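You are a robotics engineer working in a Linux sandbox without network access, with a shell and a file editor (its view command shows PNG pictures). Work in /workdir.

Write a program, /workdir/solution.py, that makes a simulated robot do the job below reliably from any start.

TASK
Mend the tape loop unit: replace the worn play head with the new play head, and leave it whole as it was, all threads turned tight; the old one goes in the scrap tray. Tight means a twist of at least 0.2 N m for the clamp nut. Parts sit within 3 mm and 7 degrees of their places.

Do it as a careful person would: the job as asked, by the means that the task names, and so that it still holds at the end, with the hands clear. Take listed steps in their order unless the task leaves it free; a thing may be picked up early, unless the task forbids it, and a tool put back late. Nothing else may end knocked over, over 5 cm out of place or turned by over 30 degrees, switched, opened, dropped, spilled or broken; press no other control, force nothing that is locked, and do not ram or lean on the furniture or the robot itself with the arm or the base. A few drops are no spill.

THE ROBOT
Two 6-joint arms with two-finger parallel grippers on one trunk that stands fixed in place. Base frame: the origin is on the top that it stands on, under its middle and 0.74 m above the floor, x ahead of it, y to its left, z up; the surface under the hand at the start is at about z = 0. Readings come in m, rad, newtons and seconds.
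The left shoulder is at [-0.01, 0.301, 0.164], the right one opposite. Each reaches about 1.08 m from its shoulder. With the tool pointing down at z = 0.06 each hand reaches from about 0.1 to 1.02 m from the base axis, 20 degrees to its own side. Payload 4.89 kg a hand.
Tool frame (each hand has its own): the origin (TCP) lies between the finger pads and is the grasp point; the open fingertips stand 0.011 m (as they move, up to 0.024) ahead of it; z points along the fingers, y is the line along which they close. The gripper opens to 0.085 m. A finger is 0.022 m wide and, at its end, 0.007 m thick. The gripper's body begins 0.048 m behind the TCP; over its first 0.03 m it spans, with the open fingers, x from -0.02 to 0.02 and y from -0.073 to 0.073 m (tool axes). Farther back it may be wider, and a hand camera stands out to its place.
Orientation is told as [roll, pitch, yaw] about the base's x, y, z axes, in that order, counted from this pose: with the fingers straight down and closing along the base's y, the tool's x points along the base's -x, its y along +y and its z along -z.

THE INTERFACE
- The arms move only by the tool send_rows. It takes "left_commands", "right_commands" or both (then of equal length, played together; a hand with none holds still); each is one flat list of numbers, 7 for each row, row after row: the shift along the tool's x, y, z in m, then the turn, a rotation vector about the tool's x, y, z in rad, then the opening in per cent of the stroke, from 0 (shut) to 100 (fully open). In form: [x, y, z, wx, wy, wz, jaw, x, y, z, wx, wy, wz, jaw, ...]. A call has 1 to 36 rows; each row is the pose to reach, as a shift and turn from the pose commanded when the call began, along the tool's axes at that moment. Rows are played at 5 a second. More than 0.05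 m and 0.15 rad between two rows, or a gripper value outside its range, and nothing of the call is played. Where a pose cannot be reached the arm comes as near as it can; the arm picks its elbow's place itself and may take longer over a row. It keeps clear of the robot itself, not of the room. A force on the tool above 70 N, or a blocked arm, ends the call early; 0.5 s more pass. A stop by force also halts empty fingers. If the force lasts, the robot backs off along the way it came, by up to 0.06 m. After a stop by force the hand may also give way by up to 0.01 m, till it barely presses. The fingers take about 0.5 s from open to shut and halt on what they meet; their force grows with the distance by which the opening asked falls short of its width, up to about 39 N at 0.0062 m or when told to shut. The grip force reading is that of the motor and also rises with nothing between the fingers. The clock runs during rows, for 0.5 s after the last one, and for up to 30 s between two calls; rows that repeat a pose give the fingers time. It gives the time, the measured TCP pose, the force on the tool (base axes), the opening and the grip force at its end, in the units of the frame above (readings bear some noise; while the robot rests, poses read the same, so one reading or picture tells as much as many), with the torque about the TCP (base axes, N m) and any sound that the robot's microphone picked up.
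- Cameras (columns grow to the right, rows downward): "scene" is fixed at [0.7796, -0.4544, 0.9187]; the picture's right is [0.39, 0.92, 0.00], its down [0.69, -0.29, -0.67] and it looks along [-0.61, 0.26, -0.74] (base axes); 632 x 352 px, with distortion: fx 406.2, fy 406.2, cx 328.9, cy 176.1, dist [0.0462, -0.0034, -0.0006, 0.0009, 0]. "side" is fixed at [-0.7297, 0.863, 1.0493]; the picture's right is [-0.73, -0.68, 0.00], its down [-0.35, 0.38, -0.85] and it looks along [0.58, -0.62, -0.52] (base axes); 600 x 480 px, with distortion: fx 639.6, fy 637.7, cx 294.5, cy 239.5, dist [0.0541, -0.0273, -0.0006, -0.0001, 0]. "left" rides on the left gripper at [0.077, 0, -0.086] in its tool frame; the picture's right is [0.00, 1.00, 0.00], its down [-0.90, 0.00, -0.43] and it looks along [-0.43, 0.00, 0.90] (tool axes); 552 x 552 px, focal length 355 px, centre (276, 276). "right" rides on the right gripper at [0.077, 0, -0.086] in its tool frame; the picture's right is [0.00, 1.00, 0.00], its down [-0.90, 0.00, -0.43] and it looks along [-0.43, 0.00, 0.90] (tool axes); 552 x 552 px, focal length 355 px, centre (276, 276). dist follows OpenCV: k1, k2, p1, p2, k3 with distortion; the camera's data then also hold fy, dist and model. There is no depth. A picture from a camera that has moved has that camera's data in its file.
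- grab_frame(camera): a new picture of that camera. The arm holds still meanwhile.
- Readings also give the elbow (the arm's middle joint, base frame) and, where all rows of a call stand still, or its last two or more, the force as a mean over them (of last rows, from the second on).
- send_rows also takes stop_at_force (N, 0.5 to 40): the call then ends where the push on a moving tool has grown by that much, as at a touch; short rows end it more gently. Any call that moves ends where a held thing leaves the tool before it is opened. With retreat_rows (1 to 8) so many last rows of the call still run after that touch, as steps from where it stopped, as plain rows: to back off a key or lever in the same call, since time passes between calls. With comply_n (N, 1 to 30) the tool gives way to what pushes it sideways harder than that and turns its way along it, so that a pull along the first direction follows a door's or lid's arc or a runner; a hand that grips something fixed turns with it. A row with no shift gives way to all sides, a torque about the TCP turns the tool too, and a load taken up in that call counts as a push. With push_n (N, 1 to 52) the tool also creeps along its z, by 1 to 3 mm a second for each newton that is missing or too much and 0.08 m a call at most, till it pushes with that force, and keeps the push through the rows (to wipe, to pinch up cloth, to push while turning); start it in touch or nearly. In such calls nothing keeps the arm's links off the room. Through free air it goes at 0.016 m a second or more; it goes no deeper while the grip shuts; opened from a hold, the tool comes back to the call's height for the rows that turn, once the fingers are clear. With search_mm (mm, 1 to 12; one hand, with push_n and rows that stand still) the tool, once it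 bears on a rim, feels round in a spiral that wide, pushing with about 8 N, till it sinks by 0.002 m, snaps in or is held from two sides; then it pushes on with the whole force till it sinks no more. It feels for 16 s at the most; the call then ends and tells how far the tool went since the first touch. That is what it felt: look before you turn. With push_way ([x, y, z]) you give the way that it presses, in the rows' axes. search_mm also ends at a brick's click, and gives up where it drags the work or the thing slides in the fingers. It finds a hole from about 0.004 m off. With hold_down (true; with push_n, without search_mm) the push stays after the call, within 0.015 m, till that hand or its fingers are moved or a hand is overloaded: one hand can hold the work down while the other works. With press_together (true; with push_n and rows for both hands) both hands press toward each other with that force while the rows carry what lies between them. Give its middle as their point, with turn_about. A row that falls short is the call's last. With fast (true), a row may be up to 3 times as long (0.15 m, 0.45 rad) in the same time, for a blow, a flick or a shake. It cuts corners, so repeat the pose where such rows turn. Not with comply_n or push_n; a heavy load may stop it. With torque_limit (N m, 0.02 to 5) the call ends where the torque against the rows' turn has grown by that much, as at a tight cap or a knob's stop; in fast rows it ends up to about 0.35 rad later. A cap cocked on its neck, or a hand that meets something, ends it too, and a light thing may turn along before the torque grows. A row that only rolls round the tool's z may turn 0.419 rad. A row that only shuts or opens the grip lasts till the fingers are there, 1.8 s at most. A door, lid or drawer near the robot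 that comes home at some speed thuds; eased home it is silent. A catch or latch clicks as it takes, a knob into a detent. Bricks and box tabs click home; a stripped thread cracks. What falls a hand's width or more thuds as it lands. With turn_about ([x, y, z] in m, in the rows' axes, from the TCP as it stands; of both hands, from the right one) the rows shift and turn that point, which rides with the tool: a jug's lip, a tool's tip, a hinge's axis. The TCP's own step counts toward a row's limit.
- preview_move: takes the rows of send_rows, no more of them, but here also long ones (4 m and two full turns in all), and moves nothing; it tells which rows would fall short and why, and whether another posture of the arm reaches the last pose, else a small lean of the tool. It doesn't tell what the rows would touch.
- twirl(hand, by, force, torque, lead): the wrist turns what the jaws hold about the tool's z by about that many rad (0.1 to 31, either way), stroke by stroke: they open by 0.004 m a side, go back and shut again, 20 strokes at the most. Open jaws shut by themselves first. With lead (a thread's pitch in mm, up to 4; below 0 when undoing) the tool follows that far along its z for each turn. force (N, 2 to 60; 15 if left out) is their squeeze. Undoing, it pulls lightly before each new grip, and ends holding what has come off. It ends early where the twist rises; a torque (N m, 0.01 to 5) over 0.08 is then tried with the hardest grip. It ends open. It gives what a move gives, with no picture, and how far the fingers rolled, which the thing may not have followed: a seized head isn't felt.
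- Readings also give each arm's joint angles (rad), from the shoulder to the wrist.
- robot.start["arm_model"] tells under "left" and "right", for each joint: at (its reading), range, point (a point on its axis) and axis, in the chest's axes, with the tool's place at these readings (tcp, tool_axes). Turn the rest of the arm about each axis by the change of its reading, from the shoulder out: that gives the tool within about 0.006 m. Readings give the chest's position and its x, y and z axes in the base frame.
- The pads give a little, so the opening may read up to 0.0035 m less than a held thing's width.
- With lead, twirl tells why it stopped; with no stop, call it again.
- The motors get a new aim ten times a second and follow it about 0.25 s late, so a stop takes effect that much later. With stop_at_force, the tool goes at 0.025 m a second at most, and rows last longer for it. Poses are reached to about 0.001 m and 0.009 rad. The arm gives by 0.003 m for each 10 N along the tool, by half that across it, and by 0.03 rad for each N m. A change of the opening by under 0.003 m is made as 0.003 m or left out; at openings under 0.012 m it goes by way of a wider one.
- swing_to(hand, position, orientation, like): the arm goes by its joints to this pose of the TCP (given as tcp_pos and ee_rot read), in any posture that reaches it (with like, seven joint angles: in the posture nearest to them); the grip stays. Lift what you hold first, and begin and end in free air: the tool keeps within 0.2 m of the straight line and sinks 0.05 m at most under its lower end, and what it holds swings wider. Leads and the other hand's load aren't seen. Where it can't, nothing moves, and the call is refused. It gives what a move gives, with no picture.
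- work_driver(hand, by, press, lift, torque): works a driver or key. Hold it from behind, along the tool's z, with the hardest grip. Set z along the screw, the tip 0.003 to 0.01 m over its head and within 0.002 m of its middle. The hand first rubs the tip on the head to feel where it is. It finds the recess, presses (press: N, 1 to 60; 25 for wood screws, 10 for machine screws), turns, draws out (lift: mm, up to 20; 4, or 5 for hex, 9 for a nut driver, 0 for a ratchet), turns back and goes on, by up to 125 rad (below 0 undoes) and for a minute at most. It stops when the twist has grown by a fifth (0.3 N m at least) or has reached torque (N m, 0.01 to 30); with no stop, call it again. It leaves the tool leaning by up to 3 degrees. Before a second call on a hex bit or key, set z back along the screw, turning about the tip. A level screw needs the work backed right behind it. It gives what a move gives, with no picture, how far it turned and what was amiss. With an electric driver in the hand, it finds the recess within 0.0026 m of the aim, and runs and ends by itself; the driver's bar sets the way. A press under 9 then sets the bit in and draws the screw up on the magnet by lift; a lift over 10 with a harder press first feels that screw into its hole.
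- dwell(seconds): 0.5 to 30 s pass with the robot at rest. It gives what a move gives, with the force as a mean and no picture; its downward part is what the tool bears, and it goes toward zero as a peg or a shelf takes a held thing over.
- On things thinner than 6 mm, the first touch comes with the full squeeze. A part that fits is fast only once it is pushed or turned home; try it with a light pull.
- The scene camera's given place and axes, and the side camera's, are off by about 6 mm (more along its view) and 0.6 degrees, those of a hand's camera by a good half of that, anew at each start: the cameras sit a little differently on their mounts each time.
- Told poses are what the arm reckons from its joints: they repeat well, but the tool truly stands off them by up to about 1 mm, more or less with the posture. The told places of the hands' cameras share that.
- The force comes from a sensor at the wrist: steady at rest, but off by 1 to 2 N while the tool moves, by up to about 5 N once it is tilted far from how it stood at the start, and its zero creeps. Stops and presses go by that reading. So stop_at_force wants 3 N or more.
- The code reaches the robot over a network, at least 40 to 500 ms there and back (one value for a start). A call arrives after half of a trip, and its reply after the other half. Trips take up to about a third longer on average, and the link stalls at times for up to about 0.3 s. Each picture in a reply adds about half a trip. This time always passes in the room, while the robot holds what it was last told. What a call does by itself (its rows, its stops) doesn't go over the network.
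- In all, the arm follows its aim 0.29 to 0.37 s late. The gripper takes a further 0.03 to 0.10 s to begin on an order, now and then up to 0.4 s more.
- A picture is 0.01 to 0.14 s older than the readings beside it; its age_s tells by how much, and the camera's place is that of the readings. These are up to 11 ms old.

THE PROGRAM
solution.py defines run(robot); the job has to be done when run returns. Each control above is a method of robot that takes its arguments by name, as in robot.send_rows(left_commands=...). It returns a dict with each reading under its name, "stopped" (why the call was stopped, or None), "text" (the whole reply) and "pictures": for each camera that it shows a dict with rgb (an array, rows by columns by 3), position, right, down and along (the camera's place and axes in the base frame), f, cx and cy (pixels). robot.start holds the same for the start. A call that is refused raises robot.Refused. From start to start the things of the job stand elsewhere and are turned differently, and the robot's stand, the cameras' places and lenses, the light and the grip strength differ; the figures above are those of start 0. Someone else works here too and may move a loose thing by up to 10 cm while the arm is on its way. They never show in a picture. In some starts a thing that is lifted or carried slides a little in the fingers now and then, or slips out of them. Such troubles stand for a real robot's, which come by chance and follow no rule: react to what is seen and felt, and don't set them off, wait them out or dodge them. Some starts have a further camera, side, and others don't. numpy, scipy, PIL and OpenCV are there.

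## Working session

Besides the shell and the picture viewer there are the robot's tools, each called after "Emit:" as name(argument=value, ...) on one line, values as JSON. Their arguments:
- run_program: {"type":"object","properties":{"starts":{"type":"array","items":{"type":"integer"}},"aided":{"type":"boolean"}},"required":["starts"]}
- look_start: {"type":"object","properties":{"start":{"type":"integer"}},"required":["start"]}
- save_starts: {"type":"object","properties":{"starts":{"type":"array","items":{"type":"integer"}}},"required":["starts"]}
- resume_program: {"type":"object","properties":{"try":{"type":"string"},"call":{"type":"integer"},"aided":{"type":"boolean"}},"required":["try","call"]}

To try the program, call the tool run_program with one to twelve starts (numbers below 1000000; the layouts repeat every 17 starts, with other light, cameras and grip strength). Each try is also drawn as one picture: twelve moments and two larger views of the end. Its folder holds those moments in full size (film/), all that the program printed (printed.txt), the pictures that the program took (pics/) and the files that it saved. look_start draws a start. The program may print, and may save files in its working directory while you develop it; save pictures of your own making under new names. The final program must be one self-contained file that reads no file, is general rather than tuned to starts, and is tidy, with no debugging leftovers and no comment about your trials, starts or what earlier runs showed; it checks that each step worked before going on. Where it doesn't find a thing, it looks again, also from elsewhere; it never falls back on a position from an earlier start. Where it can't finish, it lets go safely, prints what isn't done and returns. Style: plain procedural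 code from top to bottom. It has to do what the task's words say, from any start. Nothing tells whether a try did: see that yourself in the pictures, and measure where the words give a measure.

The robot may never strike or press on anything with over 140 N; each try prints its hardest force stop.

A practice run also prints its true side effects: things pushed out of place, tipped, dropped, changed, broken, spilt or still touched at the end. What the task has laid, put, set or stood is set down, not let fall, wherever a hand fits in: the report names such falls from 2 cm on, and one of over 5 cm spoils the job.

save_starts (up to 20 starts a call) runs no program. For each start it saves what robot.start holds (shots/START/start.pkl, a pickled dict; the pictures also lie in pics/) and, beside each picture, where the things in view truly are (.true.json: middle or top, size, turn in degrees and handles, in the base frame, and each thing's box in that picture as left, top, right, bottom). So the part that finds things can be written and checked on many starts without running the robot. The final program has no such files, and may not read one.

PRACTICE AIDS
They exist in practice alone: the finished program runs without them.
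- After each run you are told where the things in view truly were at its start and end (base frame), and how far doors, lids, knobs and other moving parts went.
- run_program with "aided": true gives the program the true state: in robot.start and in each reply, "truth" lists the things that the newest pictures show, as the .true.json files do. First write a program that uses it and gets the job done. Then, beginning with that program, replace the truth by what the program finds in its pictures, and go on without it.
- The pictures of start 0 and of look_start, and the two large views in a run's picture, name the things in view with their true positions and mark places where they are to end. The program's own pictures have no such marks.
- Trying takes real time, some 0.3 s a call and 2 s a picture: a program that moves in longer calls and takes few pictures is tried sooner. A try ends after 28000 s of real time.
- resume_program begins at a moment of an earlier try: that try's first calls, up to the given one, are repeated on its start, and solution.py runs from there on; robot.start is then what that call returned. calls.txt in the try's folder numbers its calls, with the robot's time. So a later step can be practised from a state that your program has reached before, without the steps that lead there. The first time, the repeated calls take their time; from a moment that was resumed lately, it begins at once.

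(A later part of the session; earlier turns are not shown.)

```bash
cd /workdir; sed -n 760,1130p dev/sol.py
```

```text
def route(goal, then=()):
    """Rows to a goal that keep low but clear of everything, or None if the arm can't follow any."""
    start = here()
    step = 0.012 if state['held'] else 0.04
    routes = []
    for via in [None, (0.27, 0.0), (0.27, 0.15), (0.3, 0.3), (0.4, 0.42), (0.35, 0.48)]:
        middle = (start + goal) / 2
        if via:
            middle[:2] = via
        hands = np.array([start] + line([middle, goal], step))
        # The arm can't bring its wrist close to its own foot.
        offsets = np.array([wrist_offset(hand) for hand in hands])
        radii, ramp = np.linalg.norm(offsets, axis=1), 0.02 * np.arange(len(hands))
        wanted = np.minimum(0.28, np.minimum(radii[0] + ramp, radii[-1] + ramp[::-1]))
        hands[:, :2] += offsets * np.maximum(wanted / radii - 1, 0)[:, None]
        clear = clear_heights(hands, 0.018)
        if state['held']:
            hands[1:-1, 2] = min(start[2], goal[2])
        heights = np.max([hands[:, 2], clear, np.r_[clear[1:], 0], np.r_[0, clear[:-1]]], 0)
        hands[:, 2] = np.minimum(np.maximum.accumulate(heights), np.maximum.accumulate(heights[::-1])[::-1])
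        length = np.linalg.norm(np.diff(hands[:, :3], axis=0), axis=1).sum()
        routes.append((length + 3 * hands[:, 2].max() + 6 * hands[:, 2].mean() * bool(state['held']), hands))
    for _, hands in sorted(routes, key=lambda entry: entry[0])[:3]:
        rows = line([*hands, goal], 1.2 * step, 0.14)
        if reachable(rows + list(then)):
            return rows
    return None


def windings(goal):
    """The goal with each count of whole wrist turns that the joint may allow, the nearest first."""
    reach = wrist_offset(goal)
    if np.linalg.norm(reach) < 0.17:
        return []
    pan = -np.arctan2(reach[1], reach[0]) - np.arcsin(0.134 / np.linalg.norm(reach))
    yaws = [yaw for yaw in wrap(goal[3]) + np.array([-2 * PI, 0, 2 * PI]) if abs(yaw + pan) < 3.1]
    return [np.r_[goal[:3], yaw, goal[4]] for yaw in sorted(yaws, key=lambda yaw: abs(yaw + pan))]


def travel(goal, onward=()):
    """Go to a goal from which the hand can go on by these shifts; tell whether there was a way."""
    for wound in windings(goal):
        rows = route(wound, [wound + shift for shift in onward])
        if rows:
            if not state['held']:
                state['opening'] = STROKE
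            play(rows)
            settle()
            return True
    return False


def hover(goal, least):
    """The pose over a goal, at least so much higher, where hand and load are clear of everything."""
    return goal + UP * max(least, clear_heights([goal])[0] - goal[2])


def rise(step=0.01):
    move(hover(here(), 0.0), step=step)
    settle()


def line_up(goal):
    over = np.r_[goal[:2], here()[2], goal[3:]]
    move(over, over, step=0.015)
    settle()


def push(force, rows, **options):
    """Press along the fingers, then ease off again."""
    play([here()] * rows, push_n=force, **options)
    move(here() + 0.0003 * max(0.0, reading('force')[2] - 1.5) * UP)
    state['aim'] = measured()


def view_from(target, distance, yaw, lean):
    """The pose of the hand at which its camera looks at a point."""
    hand = np.array([0, 0, 0, yaw, lean], float)
    hand[:3] = target - apply(hand_pose(hand), CAMERA + distance * CAMERA_AXIS)
    return hand


CAMERA = np.array([0.077, 0, -0.086])
CAMERA_AXIS = np.array([-0.4307, 0, 0.9025])


# ---------------------------------------------------------------- looking round

SURVEY = np.array([[0.55, 0.35, 0.42, 0, 0.3], [0.36, 0.33, 0.42, 0, 0.2],
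                   [0.3, 0.0, 0.42, 0, 0.15], [0.27, -0.22, 0.36, 0, 0.15]])
SECOND_SURVEY = np.array([[0.33, -0.25, 0.42, -0.6, 0.05], [0.36, 0.05, 0.42, -0.8, 0.05],
                          [0.42, 0.3, 0.42, 0.5, 0.1], [0.42, 0.5, 0.42, 0.6, 0.35]])
WORKPLACE = np.array([0.35, 0.08, 0])


def park_right_arm():
    use('right')
    start = here()
    move(np.r_[start[:2], 0.5, 0, 0], np.array([0.3, -0.25, 0.6, 0.3, 0]),
         np.array([0, -0.235, 0.6, 1.2, 0]), step=0.045)
    use('left')


def survey(stations):
    """Pictures of the whole table, taken from above all that stands on it."""
    views = []
    if not state['held']:
        state['opening'] = STROKE
    for station in stations:
        start = here()
        rows = line([np.r_[start[:2], max(start[2], station[2]), start[3:]], station], 0.045)
        if reachable(rows):
            play(rows)
            settle()
            views.append(look())
        elif travel(station):
            views.append(look())
    return views


def look_at(target, distance, turns=(0.0,)):
    """Pictures of a point from the arm's side of it, at these turns from the arm's line."""
    bearing = np.arctan2(*(target[:2] - ARM_FOOT)[::-1])
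    views = []
    for turn in turns:
        for lean in (0.2, 0.5, 0.8):
            station = view_from(target, distance, max(bearing, -0.6) + turn, lean)
            if travel(hover(station, 0.0)):
                views.append(look())
                break
    return views


def look_round_unit():
    """Close pictures of the unit from its four sides."""
    unit, views = where('unit'), []
    for turn, along in ((PI, 0.03), (PI / 2, 0), (0, -0.03), (-PI / 2, 0)):
        station = view_from(apply(unit, np.array([along, 0, 0.085])), 0.25, yaw_of(unit) + turn, 0.1)
        if travel(station):
            views.append(look())
    return views


def keep_for_comparing(views):
    return [dict(view, places=places()) for view in views]


def record_unit():
    state['near pictures'] = keep_for_comparing(look_round_unit())


def compare(name, last):
    """Find a part by what has changed since the pictures that were kept; tell whether that is sure."""
    views, votes = [], []
    for old in state['near pictures'] + state['far pictures']:
        if travel(old['hand']):
            views.append(look())
            votes.append(changes(views[-1], old, name))
    if not views:
        return False
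    pose, quality = fit_outline(name, views, votes, last, 0.2)
    home = SEATS[name] @ frame([0, 0, THREAD * ('nut' in name)])
    middle, seat = middle_of(name, pose), where('unit') @ home
    if quality > 1:
        at_home = np.linalg.norm((middle - middle_of(name, seat)) * [1, 1, 0.5]) < 0.006
    else:
        at_home = (gap(seat, frame(last)) < 0.06
                   and fit(views, with_kind(EDGES[kind_of(name)], EITHER), seat, LOOSE)[1] > 0.4)
    if at_home:
        state['seated'][name], state['shapes'][name] = home, kind_of(name)
        del state['things'][name]
        return True
    if quality < 0.4:
        return False
    state['things'][name], state['shapes'][name] = pose, 'tilted'
    return note(name, look_at(middle, 0.22, (0, 0.9, -0.9)), middle, 0.02, least=0.6) or quality > 1


def hunt(name):
    """Find a thing that isn't where it was thought to be: near by first, then everywhere."""
    before = state['things'].get(name, frame(WORKPLACE))
    last = before[:3, 3] * [1, 1, 0]
    found = False
    if name == 'unit':
        found = note(name, look_round_unit(), last, 0.13)
    elif name in state['things']:
        if shape_of(name) != 'tilted' and before[2, 3] < 0.07:
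            found = note(name, look_at(last, 0.25, (0, 0.7)), last, 0.13, least=0.55)
        found = (found or (name in SEATS and compare(name, last))
                 or note(name, look_at(last, 0.3, (-0.6, 0.3)), last, 0.2))
    found = found or any(note(name, survey(stations), WORKPLACE, 0.5) for stations in (SURVEY, SECOND_SURVEY))
    if not found and state['things'].get(name, before) is before:
        raise Trouble(f'the {name} is nowhere to be seen')
    state['lost'].discard(name)
    if name == 'unit' and gap(where(name), before) > 0.03:
        hunt(name)


def calibrate(views):
    """Fit the unit, with its cover on, and the camera's mount to each other."""
    edges = np.vstack([EDGES['unit'], placed(EDGES['cover'], SEATS['cover'])])
    slack = np.array([0.01, 0.01, 0.0005, 0.001, 0.001, 0.05])
    mount_slack = np.array([0.003, 0.003, 0.005, 0.006, 0.006, 0.006])
    state['mount'] = np.eye(4)
    unit, quality = fit(views, edges, where('unit'), slack, (12, 8, 5, 3, 2, 2), mount_slack)
    state['things']['unit'] = frame([*unit[:2, 3], 0], yaw_of(unit))
    return quality > 0.55


def take_stock():
    """Find the things on the table."""
    views = []
    for stations in (SURVEY, SECOND_SURVEY):
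        views += survey(stations)
        if (note('unit', views, WORKPLACE, 0.45, least=0.15) and calibrate(views)
                and note('leaflet', views, WORKPLACE, 0.45, least=0.35)):
            break
    else:
        raise Mishap('the unit or its leaflet is not to be seen')
    close = look_round_unit()
    if len(close) < 2 or not calibrate(close):
        raise Mishap('the unit was not where it had been')
    map_table(views)
    note('tray', views, WORKPLACE, 0.5)
    if note('pad', views, WORKPLACE, 0.5):
        state['stood'] = where('pad')[:3, 3]
        if not note('new head', views, state['stood'], 0.15):
            state['things']['new head'] = where('pad')
    if 'tray' not in state['things']:
        hunt('tray')
    hunt('new head')
    state['near pictures'], state['far pictures'] = keep_for_comparing(close), keep_for_comparing(views)


def confirm(name):
    """Measure a thing anew from where the hand is; tell whether it is still in its place."""
    known = where(name)
    if shape_of(name) not in EDGES:
        return True
    radius = 0.008 if known[2, 3] > 0.05 else 0.11
    if note(name, [look()], known[:3, 3], radius, known, least=0.45) and gap(known, where(name)) < 0.015:
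        return True
    state['lost'].add(name)
    return False


def check_load():
    """Over the unit, see that it is still in its place or, if the cover hides it, how far that has slid down."""
    name, offset = state['held']
    view = look()
    if name == 'cover':
        view['free'][5:-5, 5:-5] = 1
        offsets = [frame([0, 0, slide]) @ offset for slide in np.arange(0, 0.04, 0.001)]
        scores = [fit([view], with_kind(EDGES[name], EITHER), measured() @ slid, FIXED, (2,))[1] for slid in offsets]
        state['held'] = name, offsets[np.argmax(scores - 0.005 * np.arange(len(scores)))]
    elif fit([view], EDGES['unit'], where('unit'), FIXED, (2, 2))[1] < 0.3:
        state['lost'].add('unit')
        raise Mishap('the unit was not where it had been')


# ---------------------------------------------------------------- taking and laying down

def upright_grips(name):
    """Grips from straight above, as poses of the hand in the part's frame, the handiest first."""
    if shape_of(name) != kind_of(name):
        return []
    turns = np.arange(8) * PI / 4 if 'nut' in name else (0, PI)
    grips = [hand_pose([0, 0, GRIP[kind_of(name)], turn, 0]) for turn in turns]
    return sorted(grips, key=lambda grip: abs(wrap(yaw_of(where(name) @ grip) + 0.7)))


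def hand_with_tips_at(place, yaw, lean):
    return np.r_[place + 0.024 * (np.sin(lean) * heading(yaw) + [0, 0, np.cos(lean)]), yaw, lean]


def ways_to_rest(name, grip):
    """How a part in this grip can be set down, as cost and pose, the best first.

    Taken at a slant and set down at the opposite slant, a part makes a quarter turn; the cost is
    the count of those that it would still need. A part whose pose is vague had best lie flat.
    """
    half, ways = half_of(name), []
    for roll, pitch in ((0, 0), (PI / 2, 0), (-PI / 2, 0), (0, PI / 2), (0, -PI / 2), (PI, 0)):
        pose = tipped(name, roll, pitch)
        lean = hand_of(pose @ grip)[4]
        if abs((pose @ grip)[2, 1]) < 0.75 and -0.85 < lean < 1.0:
            turns = 0 if roll == pitch == 0 else 2 if roll == PI or (roll and half[0] > 0.036) else 1
            cost = 100 * middle_of(name, pose)[2] if shape_of(name) == 'tilted' else turns
            ways.append((cost + 0.01 * abs(lean), pose))
    return sorted(ways, key=lambda way: way[0])


def awkward_grips(name):
    """Grips that only serve to move a part or turn it over, the most useful first."""
    pose, half = where(name), half_of(name)
    tall, grips = np.abs(pose[2, :3]) @ half, []
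    for axis in np.flatnonzero((half < 0.036) & (np.abs(pose[2, :3]) < 0.75)):
        across = np.arctan2(-pose[0, axis], pose[1, axis])
        long = np.abs(heading(across) @ pose[:3, :3]) @ half
        # Slanted fingertips must overlap the part, and clear the table after its quarter turn too.
        inset = max(-0.007 if tall < 0.0075 else -0.003, 0.005 - long, (long - 0.02) * (long < 0.04))
        shifts = (0, long / 2, -long / 2) if long > 0.04 else (0,)
        skews = (0, 0.35, -0.35, 0.6, -0.6) if half.max() < 0.02 else (0,)
        for shift, skew, lean, turn in product(shifts, skews, LEANS, (0, PI)):
            yaw = across + turn + skew
            tips = middle_of(name, pose) + shift * heading(across) + 1.3 * inset * np.sin(lean) * heading(yaw)
            top = top_of(name, tips[None], 0.003)[0]
            tips[2] = top - (tall if tall > 0.04 and abs(lean) > 0.6 else 0.02)
            hand = hand_with_tips_at(tips, yaw, lean)
            opening = opening_for(name, between(pose, hand_pose(hand)))
            lift = max(0.0, 0.003 - headroom([hand], opening, 0.004, name)[0])
            overlap = top - tips[2] - lift + 0.011 * abs(np.sin(lean))
            grip = between(pose, hand_pose(hand + lift * UP))
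            ways = ways_to_rest(name, grip)
            if ways and overlap > (0.005 if tall < 0.02 else 0.015):
                cost = round(ways[0][0]) + 0.3 * (abs(skew) + abs(pose[2, axis])) + 2 * abs(shift)
                grips.append((cost + 0.01 * LEANS.index(lean) + 0.3 * max(0.0, 1 - overlap / 0.008), grip))
    return [grip for _, grip in sorted(grips, key=lambda entry: entry[0])]


def opening_for(name, grip):
    width = 0.025 if 'nut' in name else 2 * np.abs(grip[:3, 1]) @ half_of(name)
    spare = 0.03 if name == 'cover' else 0.008 if 'head' in name and name in state['seated'] else 0.016
    return min(width + spare, STROKE)


def go_over(name, grips):
    """Bring the open hand over the first of these grips that has room and is in reach."""
    for grip in grips:
        goal = hand_of(where(name) @ grip)
        if name in state['seated'] or headroom([goal], opening_for(name, grip), 0.004, name)[0] > -0.001:
            over = hover(goal, 0.05)
            if travel(over, [goal - over]):
                return grip
    return None


def drag_clear(name):
    """Press the shut fingers on a part that has no room for a grip, and drag it into the open."""
    pose = where(name)
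    body, tips = apply(pose, body_of(name)), middle_of(name, pose)
    foot, tips[2] = max(0.0, body[:, 2].min()), top_of(name, tips[None], 0.003)[0]

    def crowding(shift):
        swept = body + np.linspace(0.15, 1, 8)[:, None, None] * shift[:3]
        near = [roof(swept[-1], margin, [name]).max() > foot + 0.005 for margin in (0.015, 0.03, 0.06)]
        floor = on_wood(swept[-1]) if foot < 0.008 else roof(swept[-1], 0, [name]) > foot - 0.012
        inward = max(0.0, 0.3 - np.linalg.norm(tips[:2] + shift[:2] - ARM_FOOT))
        return 20 * np.mean(roof(swept, 0, [name]) > foot + 0.005) + sum(near) - 4 * floor.mean() + 30 * inward

    shifts = [np.r_[way, 0, 0, 0] for distance in (0.04, 0.09) for way in disc(distance, 16)]
    for shift, lean, turn in product(sorted(shifts, key=crowding)[:4], (0, 0.35, 0.6), np.arange(12) * PI / 6):
        goal = hand_with_tips_at(tips + [0, 0, 0.011 * np.sin(lean)], yaw_of(pose) + turn, lean)
        if headroom(line([goal + shift], 0.01, start=goal - shift / 9), 0, 0.004, name).min() < 0:
            continue
        over = hover(goal, 0.04)
        sink = goal - over - 0.012 * UP
        if travel(over, [sink, sink + shift]):
            set_opening(0.0)
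            if move(here() + sink, step=0.003, stop_at_force=4):
                move(here() + shift, step=0.005, push_n=5, push_way=(-measured()[2, :3]).tolist())
            rise()
            state['things'][name] = frame(shift[:3]) @ pose
            state['lost'].add(name)
            return
    raise Trouble(f'the hand cannot get at the {name}')


def approach(name):
    """Bring the hand over an upright grip on a part; if there is none, move or turn the part first."""
```

```bash
cd /workdir; sed -n 1130,1480p dev/sol.py; cat dev/drop.py dev/drop2.py dev/mk.sh dev/ed.py
```

```text
    """Bring the hand over an upright grip on a part; if there is none, move or turn the part first."""
    unseen = frame([9, 9, 0])
    for _ in range(14):
        for missing in ('unit', 'tray', name):
            if missing in state['lost']:
                hunt(missing)
        landmark = 'unit' if name in state['seated'] else name
        grip = go_over(name, upright_grips(name))
        upright = grip is not None
        if not upright and landmark == name:
            grip = go_over(name, awkward_grips(name))
        known = where(landmark)
        if grip is None and landmark == name:
            drag_clear(name)
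        elif grip is None:
            break
        elif gap(known, unseen) > 0.004 and not confirm(landmark):
            unseen = known
        elif upright or name == 'worn head':
            return grip
        else:
            take(name, grip)
            lay_down()
    raise Trouble(f'the {name} cannot be brought to hand')


def grasp(name, grip):
    """From over a part, come down and shut the fingers on it."""
    pose, half, opening = where(name), half_of(name), opening_for(name, grip)
    goal, vague = hand_of(pose @ grip, here()[3]), shape_of(name) == 'tilted'
    doubtful = 'unit' if name in state['seated'] else name
    state['opening'] = opening
    line_up(goal)
    if move(goal, step=0.005, stop_at_force=6) and measured()[2, 3] > goal[2] + (0.012 if vague else 0.003):
        state['lost'].add(doubtful)
        raise Mishap(f'the fingers met something on their way to the {name}')
    set_opening(0.0)
    axis, width = np.argmax(np.abs(grip[:3, 1])), reading('grip_width')
    leeway = 0.003 if shape_of(name) == kind_of(name) else 0.006
    if width < 0.005 or (not vague and abs(width - 2 * half[axis]) > leeway):
        set_opening(opening)
        state['lost'].add(doubtful)
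        raise Mishap(f'the fingers did not close on the {name}')
    # The fingers square the part to themselves and centre it between them.
    squared = grip[:3, :3].T * np.equal.outer(np.arange(3) == 1, np.arange(3) == axis)
    left, _, right = np.linalg.svd(squared)
    offset = frame(apply(np.linalg.inv(measured()), middle_of(name, pose)) * [1, 0, 1])
    offset[:3, :3] = left @ right
    state['held'] = name, offset @ frame(half * [0, 0, -1])
    state['things'].pop(name, None)


def release(pose):
    """Open the fingers, note where the part is and draw back."""
    name = state['held'][0]
    state['held'] = None
    spare = 0.03 if name == 'cover' else 0.008 if pose is None else 0.014
    set_opening(min(STROKE, float(reading('grip_width')) + spare))
    if pose is not None:
        state['things'][name] = pose
    rise(0.015)


def take(name, grip):
    """From over a part, grasp it, free it and lift it clear."""
    pose, vague = where(name), shape_of(name) == 'tilted'
    grasp(name, grip)
    if 'nut' in name and name in state['seated']:
        unscrew((state['seated'][name][2, 3] - SEATS[name][2, 3]) / PITCH)
        state['held'] = name, between(measured(), frame(measured()[:3, 3] - [0, 0, GRIP['nut']]))
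    elif name != 'cover' and not vague:
        # A hard squeeze flings a small part that slips, so hold no harder than carrying needs.
        set_opening(float(reading('grip_width')) - 0.002)
    if name in state['seated']:
        move(here() + 0.012 * UP, step=0.002)
        del state['seated'][name]
    elif vague and move(here() + 0.025 * UP, step=0.003, stop_at_force=12):
        release(pose)
        state['lost'].add(name)
        raise Mishap(f'the {name} was caught on something')
    rise(0.006)


def free_spots(poses, grips):
    """Where the held part may be laid on bare wood, turned like one of these poses, with room for these grips."""
    name = state['held'][0]
    spots = lattice(TABLE[0][::3], TABLE[1][::3], [0])[state['bare'][::3, ::3].ravel()]
    spots = spots[np.linalg.norm(spots[:, :2] - ARM_FOOT, axis=1) > 0.26]
    others = [other for other in places() if other not in ('new head', 'tray')]
    start = apply(where('unit'), np.array([-0.2, 0.1, 0]))
    choices = []
    for rank, pose in enumerate(poses):
        foot = spots[:, None] + apply(pose, body_of(name))
        good = (on_wood(foot) & (roof(foot, 0.015) == 0)).all(1)
        hand = np.vstack([apply(pose @ grip, hull(opening_for(name, grip))) for grip in grips]) + spots[good, None]
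        tops = roof(hand, 0.012)
        good[good] = ((tops == 0) | (hand[..., 2] > tops + 0.012)).all(1)
        foot, tall = foot[good], min(foot[0, :, 2].max(), 0.065)
        crowded = [roof(foot, 0.025) > 0, roof(foot, 0.03 + tall / 2, others) > 0, roof(foot, 0.03 + tall, others) > 0]
        if 'head' in name or pose[2, 2] < 0.9:
            crowded += [roof(foot, 0.06) > 0.04, roof(foot, 0.09) > 0.04]
        distances = np.linalg.norm(spots[good] - start, axis=1) - 0.2 * (name == 'cover')
        inward = np.maximum(0, 0.32 - np.linalg.norm(spots[good, :2] - ARM_FOOT, axis=1))
        costs = np.abs(distances) + 2 * inward + 0.2 * np.sum(np.any(crowded, 2), 0) + 0.005 * rank
        choices += [(cost, rank, spot) for cost, spot in zip(costs, spots[good])]
    picked = []
    for _, rank, spot in sorted(choices, key=lambda choice: choice[0]):
        if len(picked) < 25 and all(rank != other or np.linalg.norm(spot - taken) > 0.06 for other, taken in picked):
            picked.append((rank, spot))
    return [frame(spot) @ poses[rank] for rank, spot in picked]


def held_grip():
    return np.linalg.inv(state['held'][1])


def bring_over(pose, least):
    goal = hand_of(pose @ held_grip())
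    over = hover(goal, least)
    return travel(over, [goal - over])


def lower_onto(pose):
    """From over its place, lower the held part till it touches; tell whether it stands there."""
    name = state['held'][0]
    goal = hand_of(pose @ held_grip(), here()[3])
    line_up(goal)
    touched = move(goal - 0.025 * UP, step=0.003, stop_at_force=4)
    leeway = 0.04 if name == 'cover' or shape_of(name) == 'tilted' else 0.014
    return touched and measured()[2, 3] < goal[2] + leeway


def round_nut(name, pose):
    """A place on the unit, with a nut turned so that the wrist is at ease."""
    return where('unit') @ pose @ frame(yaw=(PI / 2 - yaw_of(held_grip())) * ('nut' in name))


def lay_down():
    """Set the held part on a free place, as near upright as the grip allows, where it can be taken up again."""
    name, grip = state['held'][0], held_grip()
    rest = ways_to_rest(name, grip)[0][1]
    upright, sure = rest[2, 2] > 0.9, shape_of(name) != 'tilted'
    yaws = np.array([0, -1, 1, -2, 2, 4, -3, 3]) * PI / 4 - yaw_of(rest @ grip)
    next_grip = hand_of(rest @ grip) * [0, 0, 0, 1, 0] + GRIP[kind_of(name)] * UP
    if not upright:
        next_grip = hand_with_tips_at(middle_of(name, rest), next_grip[3], 0.87)
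    poses = [round_nut(name, PARKING[name])] if name in PARKING and grip[2, 2] < -0.99 and sure else []
    for on_table in (False, True):
        if on_table:
            poses = free_spots([frame(yaw=yaw) @ rest for yaw in yaws], [grip, between(rest, hand_pose(next_grip))])
        for pose in poses:
            if bring_over(pose, 0.012):
                if lower_onto(pose):
                    release(pose)
                    state['stood'] = pose[:3, 3] - pose[:3, 2]
                    if not sure or 'head' in name or not (upright or middle_of(name, pose)[2] > 0.04):
                        state['lost'].add(name)
                    state['shapes'][name] = kind_of(name) if upright else None
                    return
                rise()
    raise Trouble(f'there is no free place for the {name}')


def empty_hand():
    if state['held'] and state['held'][0] in state['seated']:
        release(None)
    elif state['held']:
        rise()
        lay_down()


def retry(step, *arguments, tries=6):
    """Do a step; after a mishap, get the hand free and empty and do it again."""
    for _ in range(tries):
        try:
            empty_hand()
            return step(*arguments)
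        except Mishap as mishap:
            print(f'Trying again, as {mishap}.')
            last = mishap
            if not state['held']:
                rise()
    raise Trouble(f'{last}, time after time')


# ---------------------------------------------------------------- the steps of the job

def turn_nut(angle, rate=0.4, **options):
    """Turn the hand about the stud, clockwise from above, and follow the thread."""
    return move(here() - angle * np.array([0, 0, PITCH / (2 * PI), 1, 0]), turn=rate, **options)


def wind_back(way, opening=0.0):
    """Open, turn the hand as far as it goes against this way of turning, and shut again."""
    room = state['reply'][TURN_ROOM][1 if way > 0 else 0] + 0.15 * way
    state['opening'] = 0.036
    play([here()] + line([here() - [0, 0, 0, room, 0]], 1, 0.4))
    set_opening(opening)


def unscrew(turns):
    """Undo a nut that has been undone by so many turns, till a light pull lifts it."""
    while turns < 13:
        if turns > 4.5:
            start, before = here(), reading('force')[2]
            move(start + 0.003 * UP)
            if reading('force')[2] > before - 3.5:
                return
            move(start)
        wind_back(-1, 0.0228 if turns > 2 else 0.0)
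        stroke = state['reply'][TURN_ROOM][1] + 0.15
        turn_nut(stroke)
        turns -= stroke / (2 * PI)
    raise Trouble('a nut does not come undone')


def screw_on():
    turned = 0.0
    for _ in range(15):
        wind_back(1)
        start, stroke = here()[3], state['reply'][TURN_ROOM][0] - 0.15
        rate = 0.4 if turned + stroke < 5.2 * 2 * PI else 0.15
        stopped = turn_nut(stroke, rate, torque_limit=0.12)
        turned += start - here()[3]
        if stopped and tighten():
            return
    raise Trouble('a nut does not come tight')


def tighten():
    """Turn on in small steps till the twist is well over what is asked."""
    if state['reply'][TURN_ROOM][0] < 1.5:
        wind_back(1)
    twist = 0.0
    for _ in range(12):
        turn_nut(0.1)
        twist = max(twist, reading('ft_torque')[2])
        if twist > 0.29:
            break
    return twist > 0.25


def remove(name):
    if name in state['seated'] or name in state['lost']:
        grip = approach(name)
        if where(name)[2, 3] > 0.02:
            take(name, grip)
            lay_down()


def scrap_worn_head():
    name = 'worn head'
    take(name, approach(name))
    tray, rest = where('tray'), ways_to_rest(name, held_grip())[0][1]
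    for quarter in sorted(np.arange(4) * PI / 2, key=lambda yaw: abs(wrap(yaw_of(tray) + yaw + 0.4))):
        place = frame([0, 0, TRAY_FLOOR], quarter - yaw_of(rest @ held_grip())) @ rest
        if bring_over(tray @ place, 0.07):
            if not confirm('tray'):
                raise Mishap('the tray was not where it had been')
            if not lower_onto(where('tray') @ place):
                raise Mishap('the worn head did not reach the floor of the tray')
            release(where('tray') @ place)
            return
    raise Trouble('the tray is out of reach')


def fit_in(name):
    """Bring a part to its seat and feel it in; it is still held afterwards."""
    take(name, approach(name))
    seat = round_nut(name, SEATS[name] @ frame([0, 0, THREAD * ('nut' in name)]))
    if not bring_over(seat, 0.015):
        raise Mishap(f'the seat of the {name} is out of reach')
    check_load()
    goal = hand_of(seat @ held_grip(), here()[3])
    line_up(goal)
    touched = move(goal - 0.007 * UP, step=0.003, stop_at_force=4)
    if measured()[2, 3] > goal[2] + 0.0028:
        push(6, 3, search_mm=4)
    if not touched or measured()[2, 3] > goal[2] + 0.0065:
        state['lost'].add('unit')
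        raise Mishap(f'the {name} did not go into its seat')
    state['seated'][name], state['snapped'] = SEATS[name], False


def press_cover():
    set_opening(0.0)
    top = apply(where('unit'), np.array([0, 0, 0.137 + 0.024]))
    move(np.r_[top[:2], here()[2:]])
    move(np.r_[top, here()[3:]] - 0.005 * UP, step=0.003, stop_at_force=4)
    for force in (25, 38, 50):
        if not state['snapped']:
            push(force, 12)
    rise()
    if not state['snapped']:
        raise Mishap('the cover did not snap home')


def refit(name):
    fit_in(name)
    if 'nut' in name:
        screw_on()
    elif name != 'cover':
        push(12, 6)
    release(None)
    set_opening(STROKE)
    if not confirm('unit'):
        hunt('unit')
    if name == 'cover':
        press_cover()


def let_go():
    """Set down whatever is held and lift the hand clear."""
    try:
        empty_hand()
    except Trouble:
        if state['held']:
            move(here() * (1 - UP), step=0.004, stop_at_force=4)
            release(None)
    rise()
    travel(SURVEY[1])


def run(robot):
    state.update(robot=robot, reply=robot.start, mount=np.eye(4), wood=np.zeros(3), held=None,
                 bare=np.zeros((1, 1), bool),
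                 snapped=False, stood=np.zeros(3), things={}, shapes={}, lost=set(), random=np.random.default_rng(0),
                 seated={name: seat for name, seat in SEATS.items() if name != 'new head'})
    state['near pictures'], state['far pictures'] = [], []
    inner = ['left nut', 'right nut', 'bar', 'shield']
    steps = [('move the right arm aside', park_right_arm), ('find the things', take_stock),
             ('stand the new head up', approach, 'new head')]
    steps += [('take off the cover', remove, 'cover'), ('look at the open unit', record_unit)]
    steps += [(f'take off the {name}', remove, name) for name in inner]
    steps += [('look at the heads', record_unit), ('put the worn head in the scrap tray', scrap_worn_head)]
    steps += [(f'fit the {name}', refit, name) for name in ['new head', *inner[::-1], 'cover']]
    try:
        while steps:
            retry(*steps[0][1:])
            steps.pop(0)
    except (Trouble, robot.Refused) as trouble:
        print(f'Stopped, as {trouble}. Not done: ' + '; '.join(step[0] for step in steps) + '.')
    try:
        let_go()
    except (Trouble, robot.Refused) as trouble:
        print(f'The hand could not be drawn back, as {trouble}.')

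# ---- emulated drops (dev only)
_rng=np.random.default_rng()
_DR={'plan':None}
_rows_for=rows_for
def _over_unit(hand,m=0.02):
    p=between(state['things']['unit'],hand_pose(hand))[:3,3]
    return abs(p[0])<.15+m and -.078-m<p[1]<.102+m
_play=play
def play(hands,**options):
    pl=_DR['plan']
    if pl and state['held'] and state['held'][0]==pl[0] and pl[0] not in state['seated'] and not options and len(hands)>1:
        k=pl[1](hands)
        if k is not None:
            _DR['plan']=None; L('   DROP',pl[0],'at',_r(between(state['things']['unit'],hand_pose(hands[k]))[:3,3],d=0))
            lo=max(0,k-30)
            if lo: _play(hands[:lo])
            part=hands[lo:k+3]; part+= [part[-1]]*2
            cmd=_rows_for(part); rows=np.array(cmd['left_commands']).reshape(-1,7); rows[k-lo:,6]+=9
            state['reply']=state['robot'].send_rows(left_commands=rows.ravel().tolist()); state['aim']=measured()
            state['opening']=0.0; _play([here()]); return
    return _play(hands,**options)
def drop_at_lift(z0):
    def f(hands):
        ks=[k for k,h in enumerate(hands) if h[2]>z0()+0.036]
        return ks[0] if ks else None
    return f
def drop_on_way(sel):
    def f(hands):
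        if np.ptp(np.array(hands)[:,:2],axis=0).max()<0.03: return None
        ks=[k for k,h in enumerate(hands) if sel(h)]
        return int(_rng.choice(ks)) if ks else None
    return f
_grasp=grasp
def grasp(name,grip):
    _grasp(name,grip); _DR['z0']=measured()[2,3]

# ---- random emulated drops in the real job (dev only)
_PLAN={'cover':(.6,.45),'nut':(.45,.11),'bar':(.5,.35),'shield':(.6,.11),'head':(.6,.4)}
_grasp2=grasp; _retry2=retry
def retry(step,*a,**k):
    _DR['armed']=True; return _retry2(step,*a,**k)
def grasp(name,grip):
    _grasp2(name,grip); _DR['plan']=None
    p,length=_PLAN[kind_of(name)]
    if _DR.get('armed') and _rng.random()<p and shape_of(name)==kind_of(name):
        _DR['armed']=False; z0=measured()[2,3]
        left=[0.035 if _rng.random()<.12 else _rng.uniform(.035,length)]
        def when(hands):
            d=np.cumsum(np.linalg.norm(np.diff(np.array([here()]+list(hands))[:,:3],axis=0),axis=1))
            if d[-1]<left[0]: left[0]-=d[-1]; return None
            return int(np.argmax(d>=left[0]))
        _DR['plan']=(name,when)
_release2=release
def release(pose):
    _DR['plan']=None; _release2(pose)
#!/bin/sh
cd /workdir; cat dev/sol.py dev/hook.py $@ > solution.py; python3 -m py_compile solution.py
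import re
class S:
    def __init__(s,f='/workdir/dev/sol.py'): s.f=f; s.s=open(f).read()
    def rep(s,a,b,n=1):
        assert s.s.count(a)==n,(s.s.count(a),a); s.s=s.s.replace(a,b)
    def func(s,name,new):
        m=re.search(r'^def %s\([^\n]*\n(?:(?:[ ]+[^\n]*)?\n)*'%name,s.s,re.M); assert m,name
        s.s=s.s[:m.start()]+(new.strip('\n')+'\n\n\n' if new else '')+s.s[m.end():]
    def save(s): open(s.f,'w').write(s.s.rstrip('\n')+'\n')
```

```bash
cd /workdir; cat dev/hook.py; cat dev/sum.sh dev/rec.sh dev/lg.sh; ls runs | tail -30; grep -h "slipped out" runs/0{0,1}*/printed.txt runs/02[0-4]*/printed.txt 2>/dev/null | sort | uniq -c
```

```text
# ======================= DEV HOOK (not part of the final program)
import pickle as _pk, sys as _sys, time as _time, traceback as _tb
_log=open('log.txt','w',buffering=1)
def L(*a): print(*a,file=_log)
_D={'n':0,'pic':0,'truth':{},'t':0}
def _r(x,k=1000,d=1): return np.round(np.array(x,float)*k,d).tolist()
_TN={'cover':'head cover','left nut':'clamp nut','right nut':'clamp nut','bar':'clamp bar','shield':'head shield','worn head':'worn play head','new head':'new play head','unit':'tape loop unit','tray':'scrap tray','pad':'spare head pad','leaflet':'echo leaflet'}
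def _true(name,near):
    c=[t for t in _D.get('now',[]) if t['name']==_TN[name]]
    return min(c,key=lambda t:np.linalg.norm(np.array(t['centre'])-near)) if c else None
class _Proxy:
    def __init__(s,r): s.r=r; s.start=r.start; s.Refused=r.Refused
    def __getattr__(s,name):
        def call(**kw):
            _D['n']+=1
            who='<'.join([f.name for f in _tb.extract_stack()[-8:-1][::-1] if f.name not in('play','wrapped','retry','run','_run','<module>','call','main')][:3])
            try: rep=getattr(s.r,name)(**kw)
            except s.r.Refused as e: L(_D['n'],who,'REFUSED',str(e)[:200]); raise
            if name=='preview_move':
                if 'every row' not in rep['text']: L(_D['n'],'preview:',rep['text'].replace('\n',' ')[27:100])
                return rep
            if 'truth' in rep:
                _D['now']=rep['truth']; held=state.get('held'); cnt={}
                for t in rep['truth']:
                    if 'centre' not in t or 'lead' in t['name'] and 'board' not in t['name'] or 'plug' in t['name']: continue
                    k=t['name']
                    if k=='clamp nut':
                        old=_D.get('nuts',[])
                        if len(old)==2 and not(held and 'nut' in held[0]) and min(np.linalg.norm(np.array(o)-t['centre']) for o in old)>.0035: L('   !!MOVED nut',old,'->',t['centre'],t.get('tilt'))
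                        continue
                    o=_D['truth'].get(k)
                    if held and _TN[held[0]]==k: _D['truth'][k]=t; continue
                    if o is None: _D['truth'][k]=t
                    elif np.linalg.norm(np.array(o['centre'])-t['centre'])>.0035 or abs(o.get('tilt',0)-t.get('tilt',0))>5:
                        L('   !!MOVED',k,o['centre'],o.get('yaw'),o.get('tilt'),'->',t['centre'],t.get('yaw'),t.get('tilt')); _D['truth'][k]=t
                _D['nuts']=[t['centre'] for t in rep['truth'] if t['name']=='clamp nut']
            if name=='grab_frame':
                _D['pic']+=1; p=dict(rep['pictures'][kw['camera']]); img=p.pop('rgb')
                cv2.imwrite('v%03d.png'%_D['pic'],img[:,:,::-1])
                _pk.dump(dict(pic=p,truth=rep.get('truth',[]),width=float(reading('grip_width')),tcp=measured(),state={k:v for k,v in state.items() if k not in('robot','reply','near pictures','far pictures')},refs={k:[(v.get('n'),v['places'],v['hand']) for v in state.get(k,[])] for k in('near pictures','far pictures')},hand=here()),open('v%03d.pkl'%_D['pic'],'wb'))
                L(_D['n'],who,'PIC',_D['pic']); return rep
            sd=state.get('side','left'); n=len(kw.get(sd+'_commands',[]))//7
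            opt={k:v for k,v in kw.items() if 'commands' not in k}
            ex=[l for l in rep['text'].split('\n') if not l.startswith(('left_','right_','time','chest','left joints','right joints','head pan','truth'))]
            ih=''
            if state.get('held'):
                nm,off=state['held']; ro,pi,ya=rep['left_ee_rot']; T=frame(rep['left_tcp_pos'],ya,pi,ro)@DOWN
                c=apply(T@off,half_of(nm)*[0,0,1]); t=_true(nm,c)
                if t: ih='IH %s y%.0f t%s'%(_r((np.array(t['centre'])-c)@T[:3,:3],d=0),np.degrees(wrap(np.radians(t['yaw'])-yaw_of(T@off),PI/2)) if 'nut' not in nm else 0,t['tilt'])
            L(_D['n'],'t%.0f'%rep['time'],who,n,opt or '',_r(rep[sd+'_tcp_pos']),_r(rep[sd+'_ee_rot'][1:],1,2),'F',rep[sd+'_force'],'T',rep[sd+'_ft_torque'][2],'w',_r(rep[sd+'_grip_width']),ih,' '.join(ex)[:200])
            return rep
        return call
_find=find
def find(name,views,centre,radius,known=None):
    t0=_time.process_time(); q,shape,pose=_find(name,views,centre,radius,known)
    c=middle_of(name,pose) if name in SEATS else apply(pose,np.array([0,.012 if name=='unit' else 0,0])); t=_true(name,c)
    L('   FIND',name,'r',radius,'q %.2f'%q,shape,_r(pose[:3,3]),'%.1f'%np.degrees(yaw_of(pose)),('ERR %s %.1f tilt %s'%(_r(c[:2]-t['centre'][:2]),np.degrees(wrap(yaw_of(pose)-np.radians(t['yaw']),PI/2)),t['tilt'])) if t else '','%.1fs'%(_time.process_time()-t0))
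    return q,shape,pose
_fit=fit
def fit(views,edges,start,slack,reaches=(5,3,2,2),mount_slack=0.0):
    r=_fit(views,edges,start,slack,reaches,mount_slack)
    if _tb.extract_stack()[-2].name not in('find','<listcomp>') and not(len(edges)<80 and state['held']): L('   FIT',_tb.extract_stack()[-2].name,'q %.2f'%r[1],_r(to_twist(between(start,r[0]))))
    return r
_look=look
def look():
    v=_look(); v['n']=_D['pic']; return v
_fo=fit_outline
def fit_outline(name,views,votes,centre,radius):
    t0=_time.process_time(); pose,q=_fo(name,views,votes,centre,radius); c=middle_of(name,pose); t=_true(name,c)
    L('   OUTLINE',name,'r',radius,'q %.2f'%q,_r(c,d=0),'tilt %.0f'%np.degrees(np.arccos(abs(pose[2,2]))),('ERR %s tilt %s'%(_r(c-t['centre'],d=0),t['tilt'])) if t else '','%.1fs'%(_time.process_time()-t0))
    return pose,q
_retry=retry
def retry(step,*a,**k):
    L('==== STEP',step.__name__,*a,'t',state['reply']['time']); return _retry(step,*a,**k)
_print=print
def print(*a,**k):
    if 'file' not in k: _print('#### ',*a,file=_log)
    if 'file' in k or str(a[0]).startswith(('Stopped','The hand')): _print(str(a[0])[:110] if 'file' not in k else ' '.join(map(str,a)),**k)
_run=run
def run(robot):
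    try: _run(_Proxy(robot))
    except Exception: L(_tb.format_exc()); raise
    L('==== END t',state['reply']['time'],'mount',_r(to_twist(state['mount'])))
#!/bin/sh
# sum.sh runnumber
for d in /workdir/runs/$1_start*; do echo "--- $(basename $d) $(grep '==== END' $d/log.txt | cut -c10-18)"; grep -E "####|MOVED|thud|crack" $d/log.txt | sed -e 's/Trying again, as//' -e 's/, / /g' -e 's/ F \[.*heard/ heard/' | cut -c1-${2:-120} | uniq -c | head -${3:-8}; done
#!/bin/sh
# rec.sh run : one line per recovery event
for d in /workdir/runs/$1_start$2*; do echo "--- $(basename $d) $(grep '==== END' $d/log.txt | cut -c10-18)"; awk '
/DROP/{printf "\n%s %s:", $2 $3, substr($0,index($0,"["))}
/OUTLINE/{q=substr($0,index($0," q ")+3,4); e=index($0,"ERR"); printf " O%s%s", q, e?substr($0,e+3,index(substr($0,e)," tilt")+5):""}
/FIND .* r 0.(02|13|2|5) /&&on{s=substr($0,index($0," r ")+3); printf " F%s", substr(s,1,index(s,"[")-2)}
/OUTLINE/{on=1} /==== STEP/{on=0}
/drag_clear.*push_n/{printf " DRAG"}
/release<lay_down/&&on&&/set_opening/{printf " LAY"}
/####/&&!/slipped/{printf " #%s", substr($0,23,42)}
/Traceback/{printf " CRASH"}
END{print ""}' $d/log.txt | sed -e 's/\.0\b//g;s/, / /g;s/ tilt / t/g;s/ q / /g' | cut -c1-${3:-230} | grep -v "^$"; done
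#!/bin/sh
# lg.sh dir from-regex nlines width
d=$(echo $1 | sed 's/_\([0-9]\)/_start\1/')
awk -v pat="$2" '$0~pat{on=1} on' /workdir/runs/$d/log.txt | grep -v "wind_back\|line_up\|look<\|preview:\|unscrew\|screw_on" | sed -e 's/stopped in row \([0-9]*\) (left hand): the force on the tool ch.*/STOP/;s/stopped in row \([0-9]*\) (left hand): //;s/, / /g;s/stop_at_force/saf/;s/move<//;s/\.0\b//g;s/the left tool went since the first touch//;s/ T [-0-9.]*//;s/set_opening/so/' -e "s/'//g" | cut -c1-${4:-150} | head -${3:-30}
021_start13
021_start14
021_start4
021_start6
021_start7
021_start8
021_start9
022_start0
022_start11
022_start4
022_start7
023_start4
024_start0
024_start1
024_start13
024_start15
024_start16
024_start2
024_start3
024_start4
024_start5
024_start8
025_start0
025_start10
025_start12
025_start13
025_start14
025_start6
025_start8
025_start9
```

```bash
cd /workdir; cat dev/slips.py | head -40; for f in runs/0{0,1}*/log.txt runs/02[0-4]*/log.txt; do if ! grep -q DROP $f; then grep -h "####.*slip" $f | sed "s|^|$(dirname $f | cut -c6-) |" ; fi; done | cut -c1-90
```

```text
import re,glob,sys,numpy as np
for f in sorted(glob.glob('runs/0*/log.txt')):
    if not any(f.startswith('runs/'+a) for a in sys.argv[1:]): continue
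    L=open(f).read().split('\n'); p0=None; prev=None
    for i,l in enumerate(L):
        m=re.match(r'\d+ t(\d+) (\S+) (\d+) (?:\{.*?\})? ?\[([-\d., ]+)\]',l)
        if m:
            p=np.array(eval(m.group(4))); 
            if 'set_opening<grasp' in l: p0=p; t0=int(m.group(1)); path=0
            elif p0 is not None and prev is not None: path+=np.linalg.norm(p-prev)
            prev=p; who=m.group(2); t=int(m.group(1))
        if 'slipped out' in l and p0 is not None:
            nx=[x for x in L[i:i+12] if 'MOVED' in x][:1]
            print(f[5:-8],l.split('the ')[1].split(' slipped')[0],who[:28],'d',(prev-p0).round().astype(int),'|%d| path %d'%(np.linalg.norm(prev-p0),path),'z',int(prev[2]),'dt',t-t0)
015_start11 ####  Trying again, as the cover slipped out of the fingers.
016_start15 ####  Trying again, as the shield slipped out of the fingers.
016_start15 ####  Trying again, as the shield slipped out of the fingers.
016_start2 ####  Trying again, as the shield slipped out of the fingers.
016_start3 ####  Trying again, as the new head slipped out of the fingers.
016_start3 ####  Trying again, as the bar slipped out of the fingers.
016_start5 ####  Trying again, as the cover slipped out of the fingers.
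020_start11 ####  the cover slipped out of the fingers
020_start11 ####  the cover slipped out of the fingers
020_start11 ####  the cover slipped out of the fingers
020_start15 ####  the cover slipped out of the fingers
020_start16 ####  the cover slipped out of the fingers
020_start16 ####  the cover slipped out of the fingers
020_start2 ####  the cover slipped out of the fingers
020_start2 ####  the cover slipped out of the fingers
020_start3 ####  Trying again, as the cover slipped out of the fingers.
020_start3 ####  the cover slipped out of the fingers
020_start3 ####  the cover slipped out of the fingers
020_start3 ####  the cover slipped out of the fingers
020_start5 ####  the cover slipped out of the fingers
020_start5 ####  the cover slipped out of the fingers
020_start7 ####  the cover slipped out of the fingers
022_start0 ####  Trying again, as the new head slipped out of the fingers.
022_start11 ####  Trying again, as the left nut slipped out of the fingers.
022_start4 ####  Trying again, as the left nut slipped out of the fingers.
022_start4 ####  Trying again, as the bar slipped out of the fingers.
022_start7 ####  Trying again, as the left nut slipped out of the fingers.
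024_start16 ####  Trying again, as the shield slipped out of the fingers.
024_start2 ####  Trying again, as the right nut slipped out of the fingers.
024_start4 ####  Trying again, as the shield slipped out of the fingers.grep: runs/00*/log.txt: No such file or directory
grep: runs/00*/log.txt: No such file or directory
```

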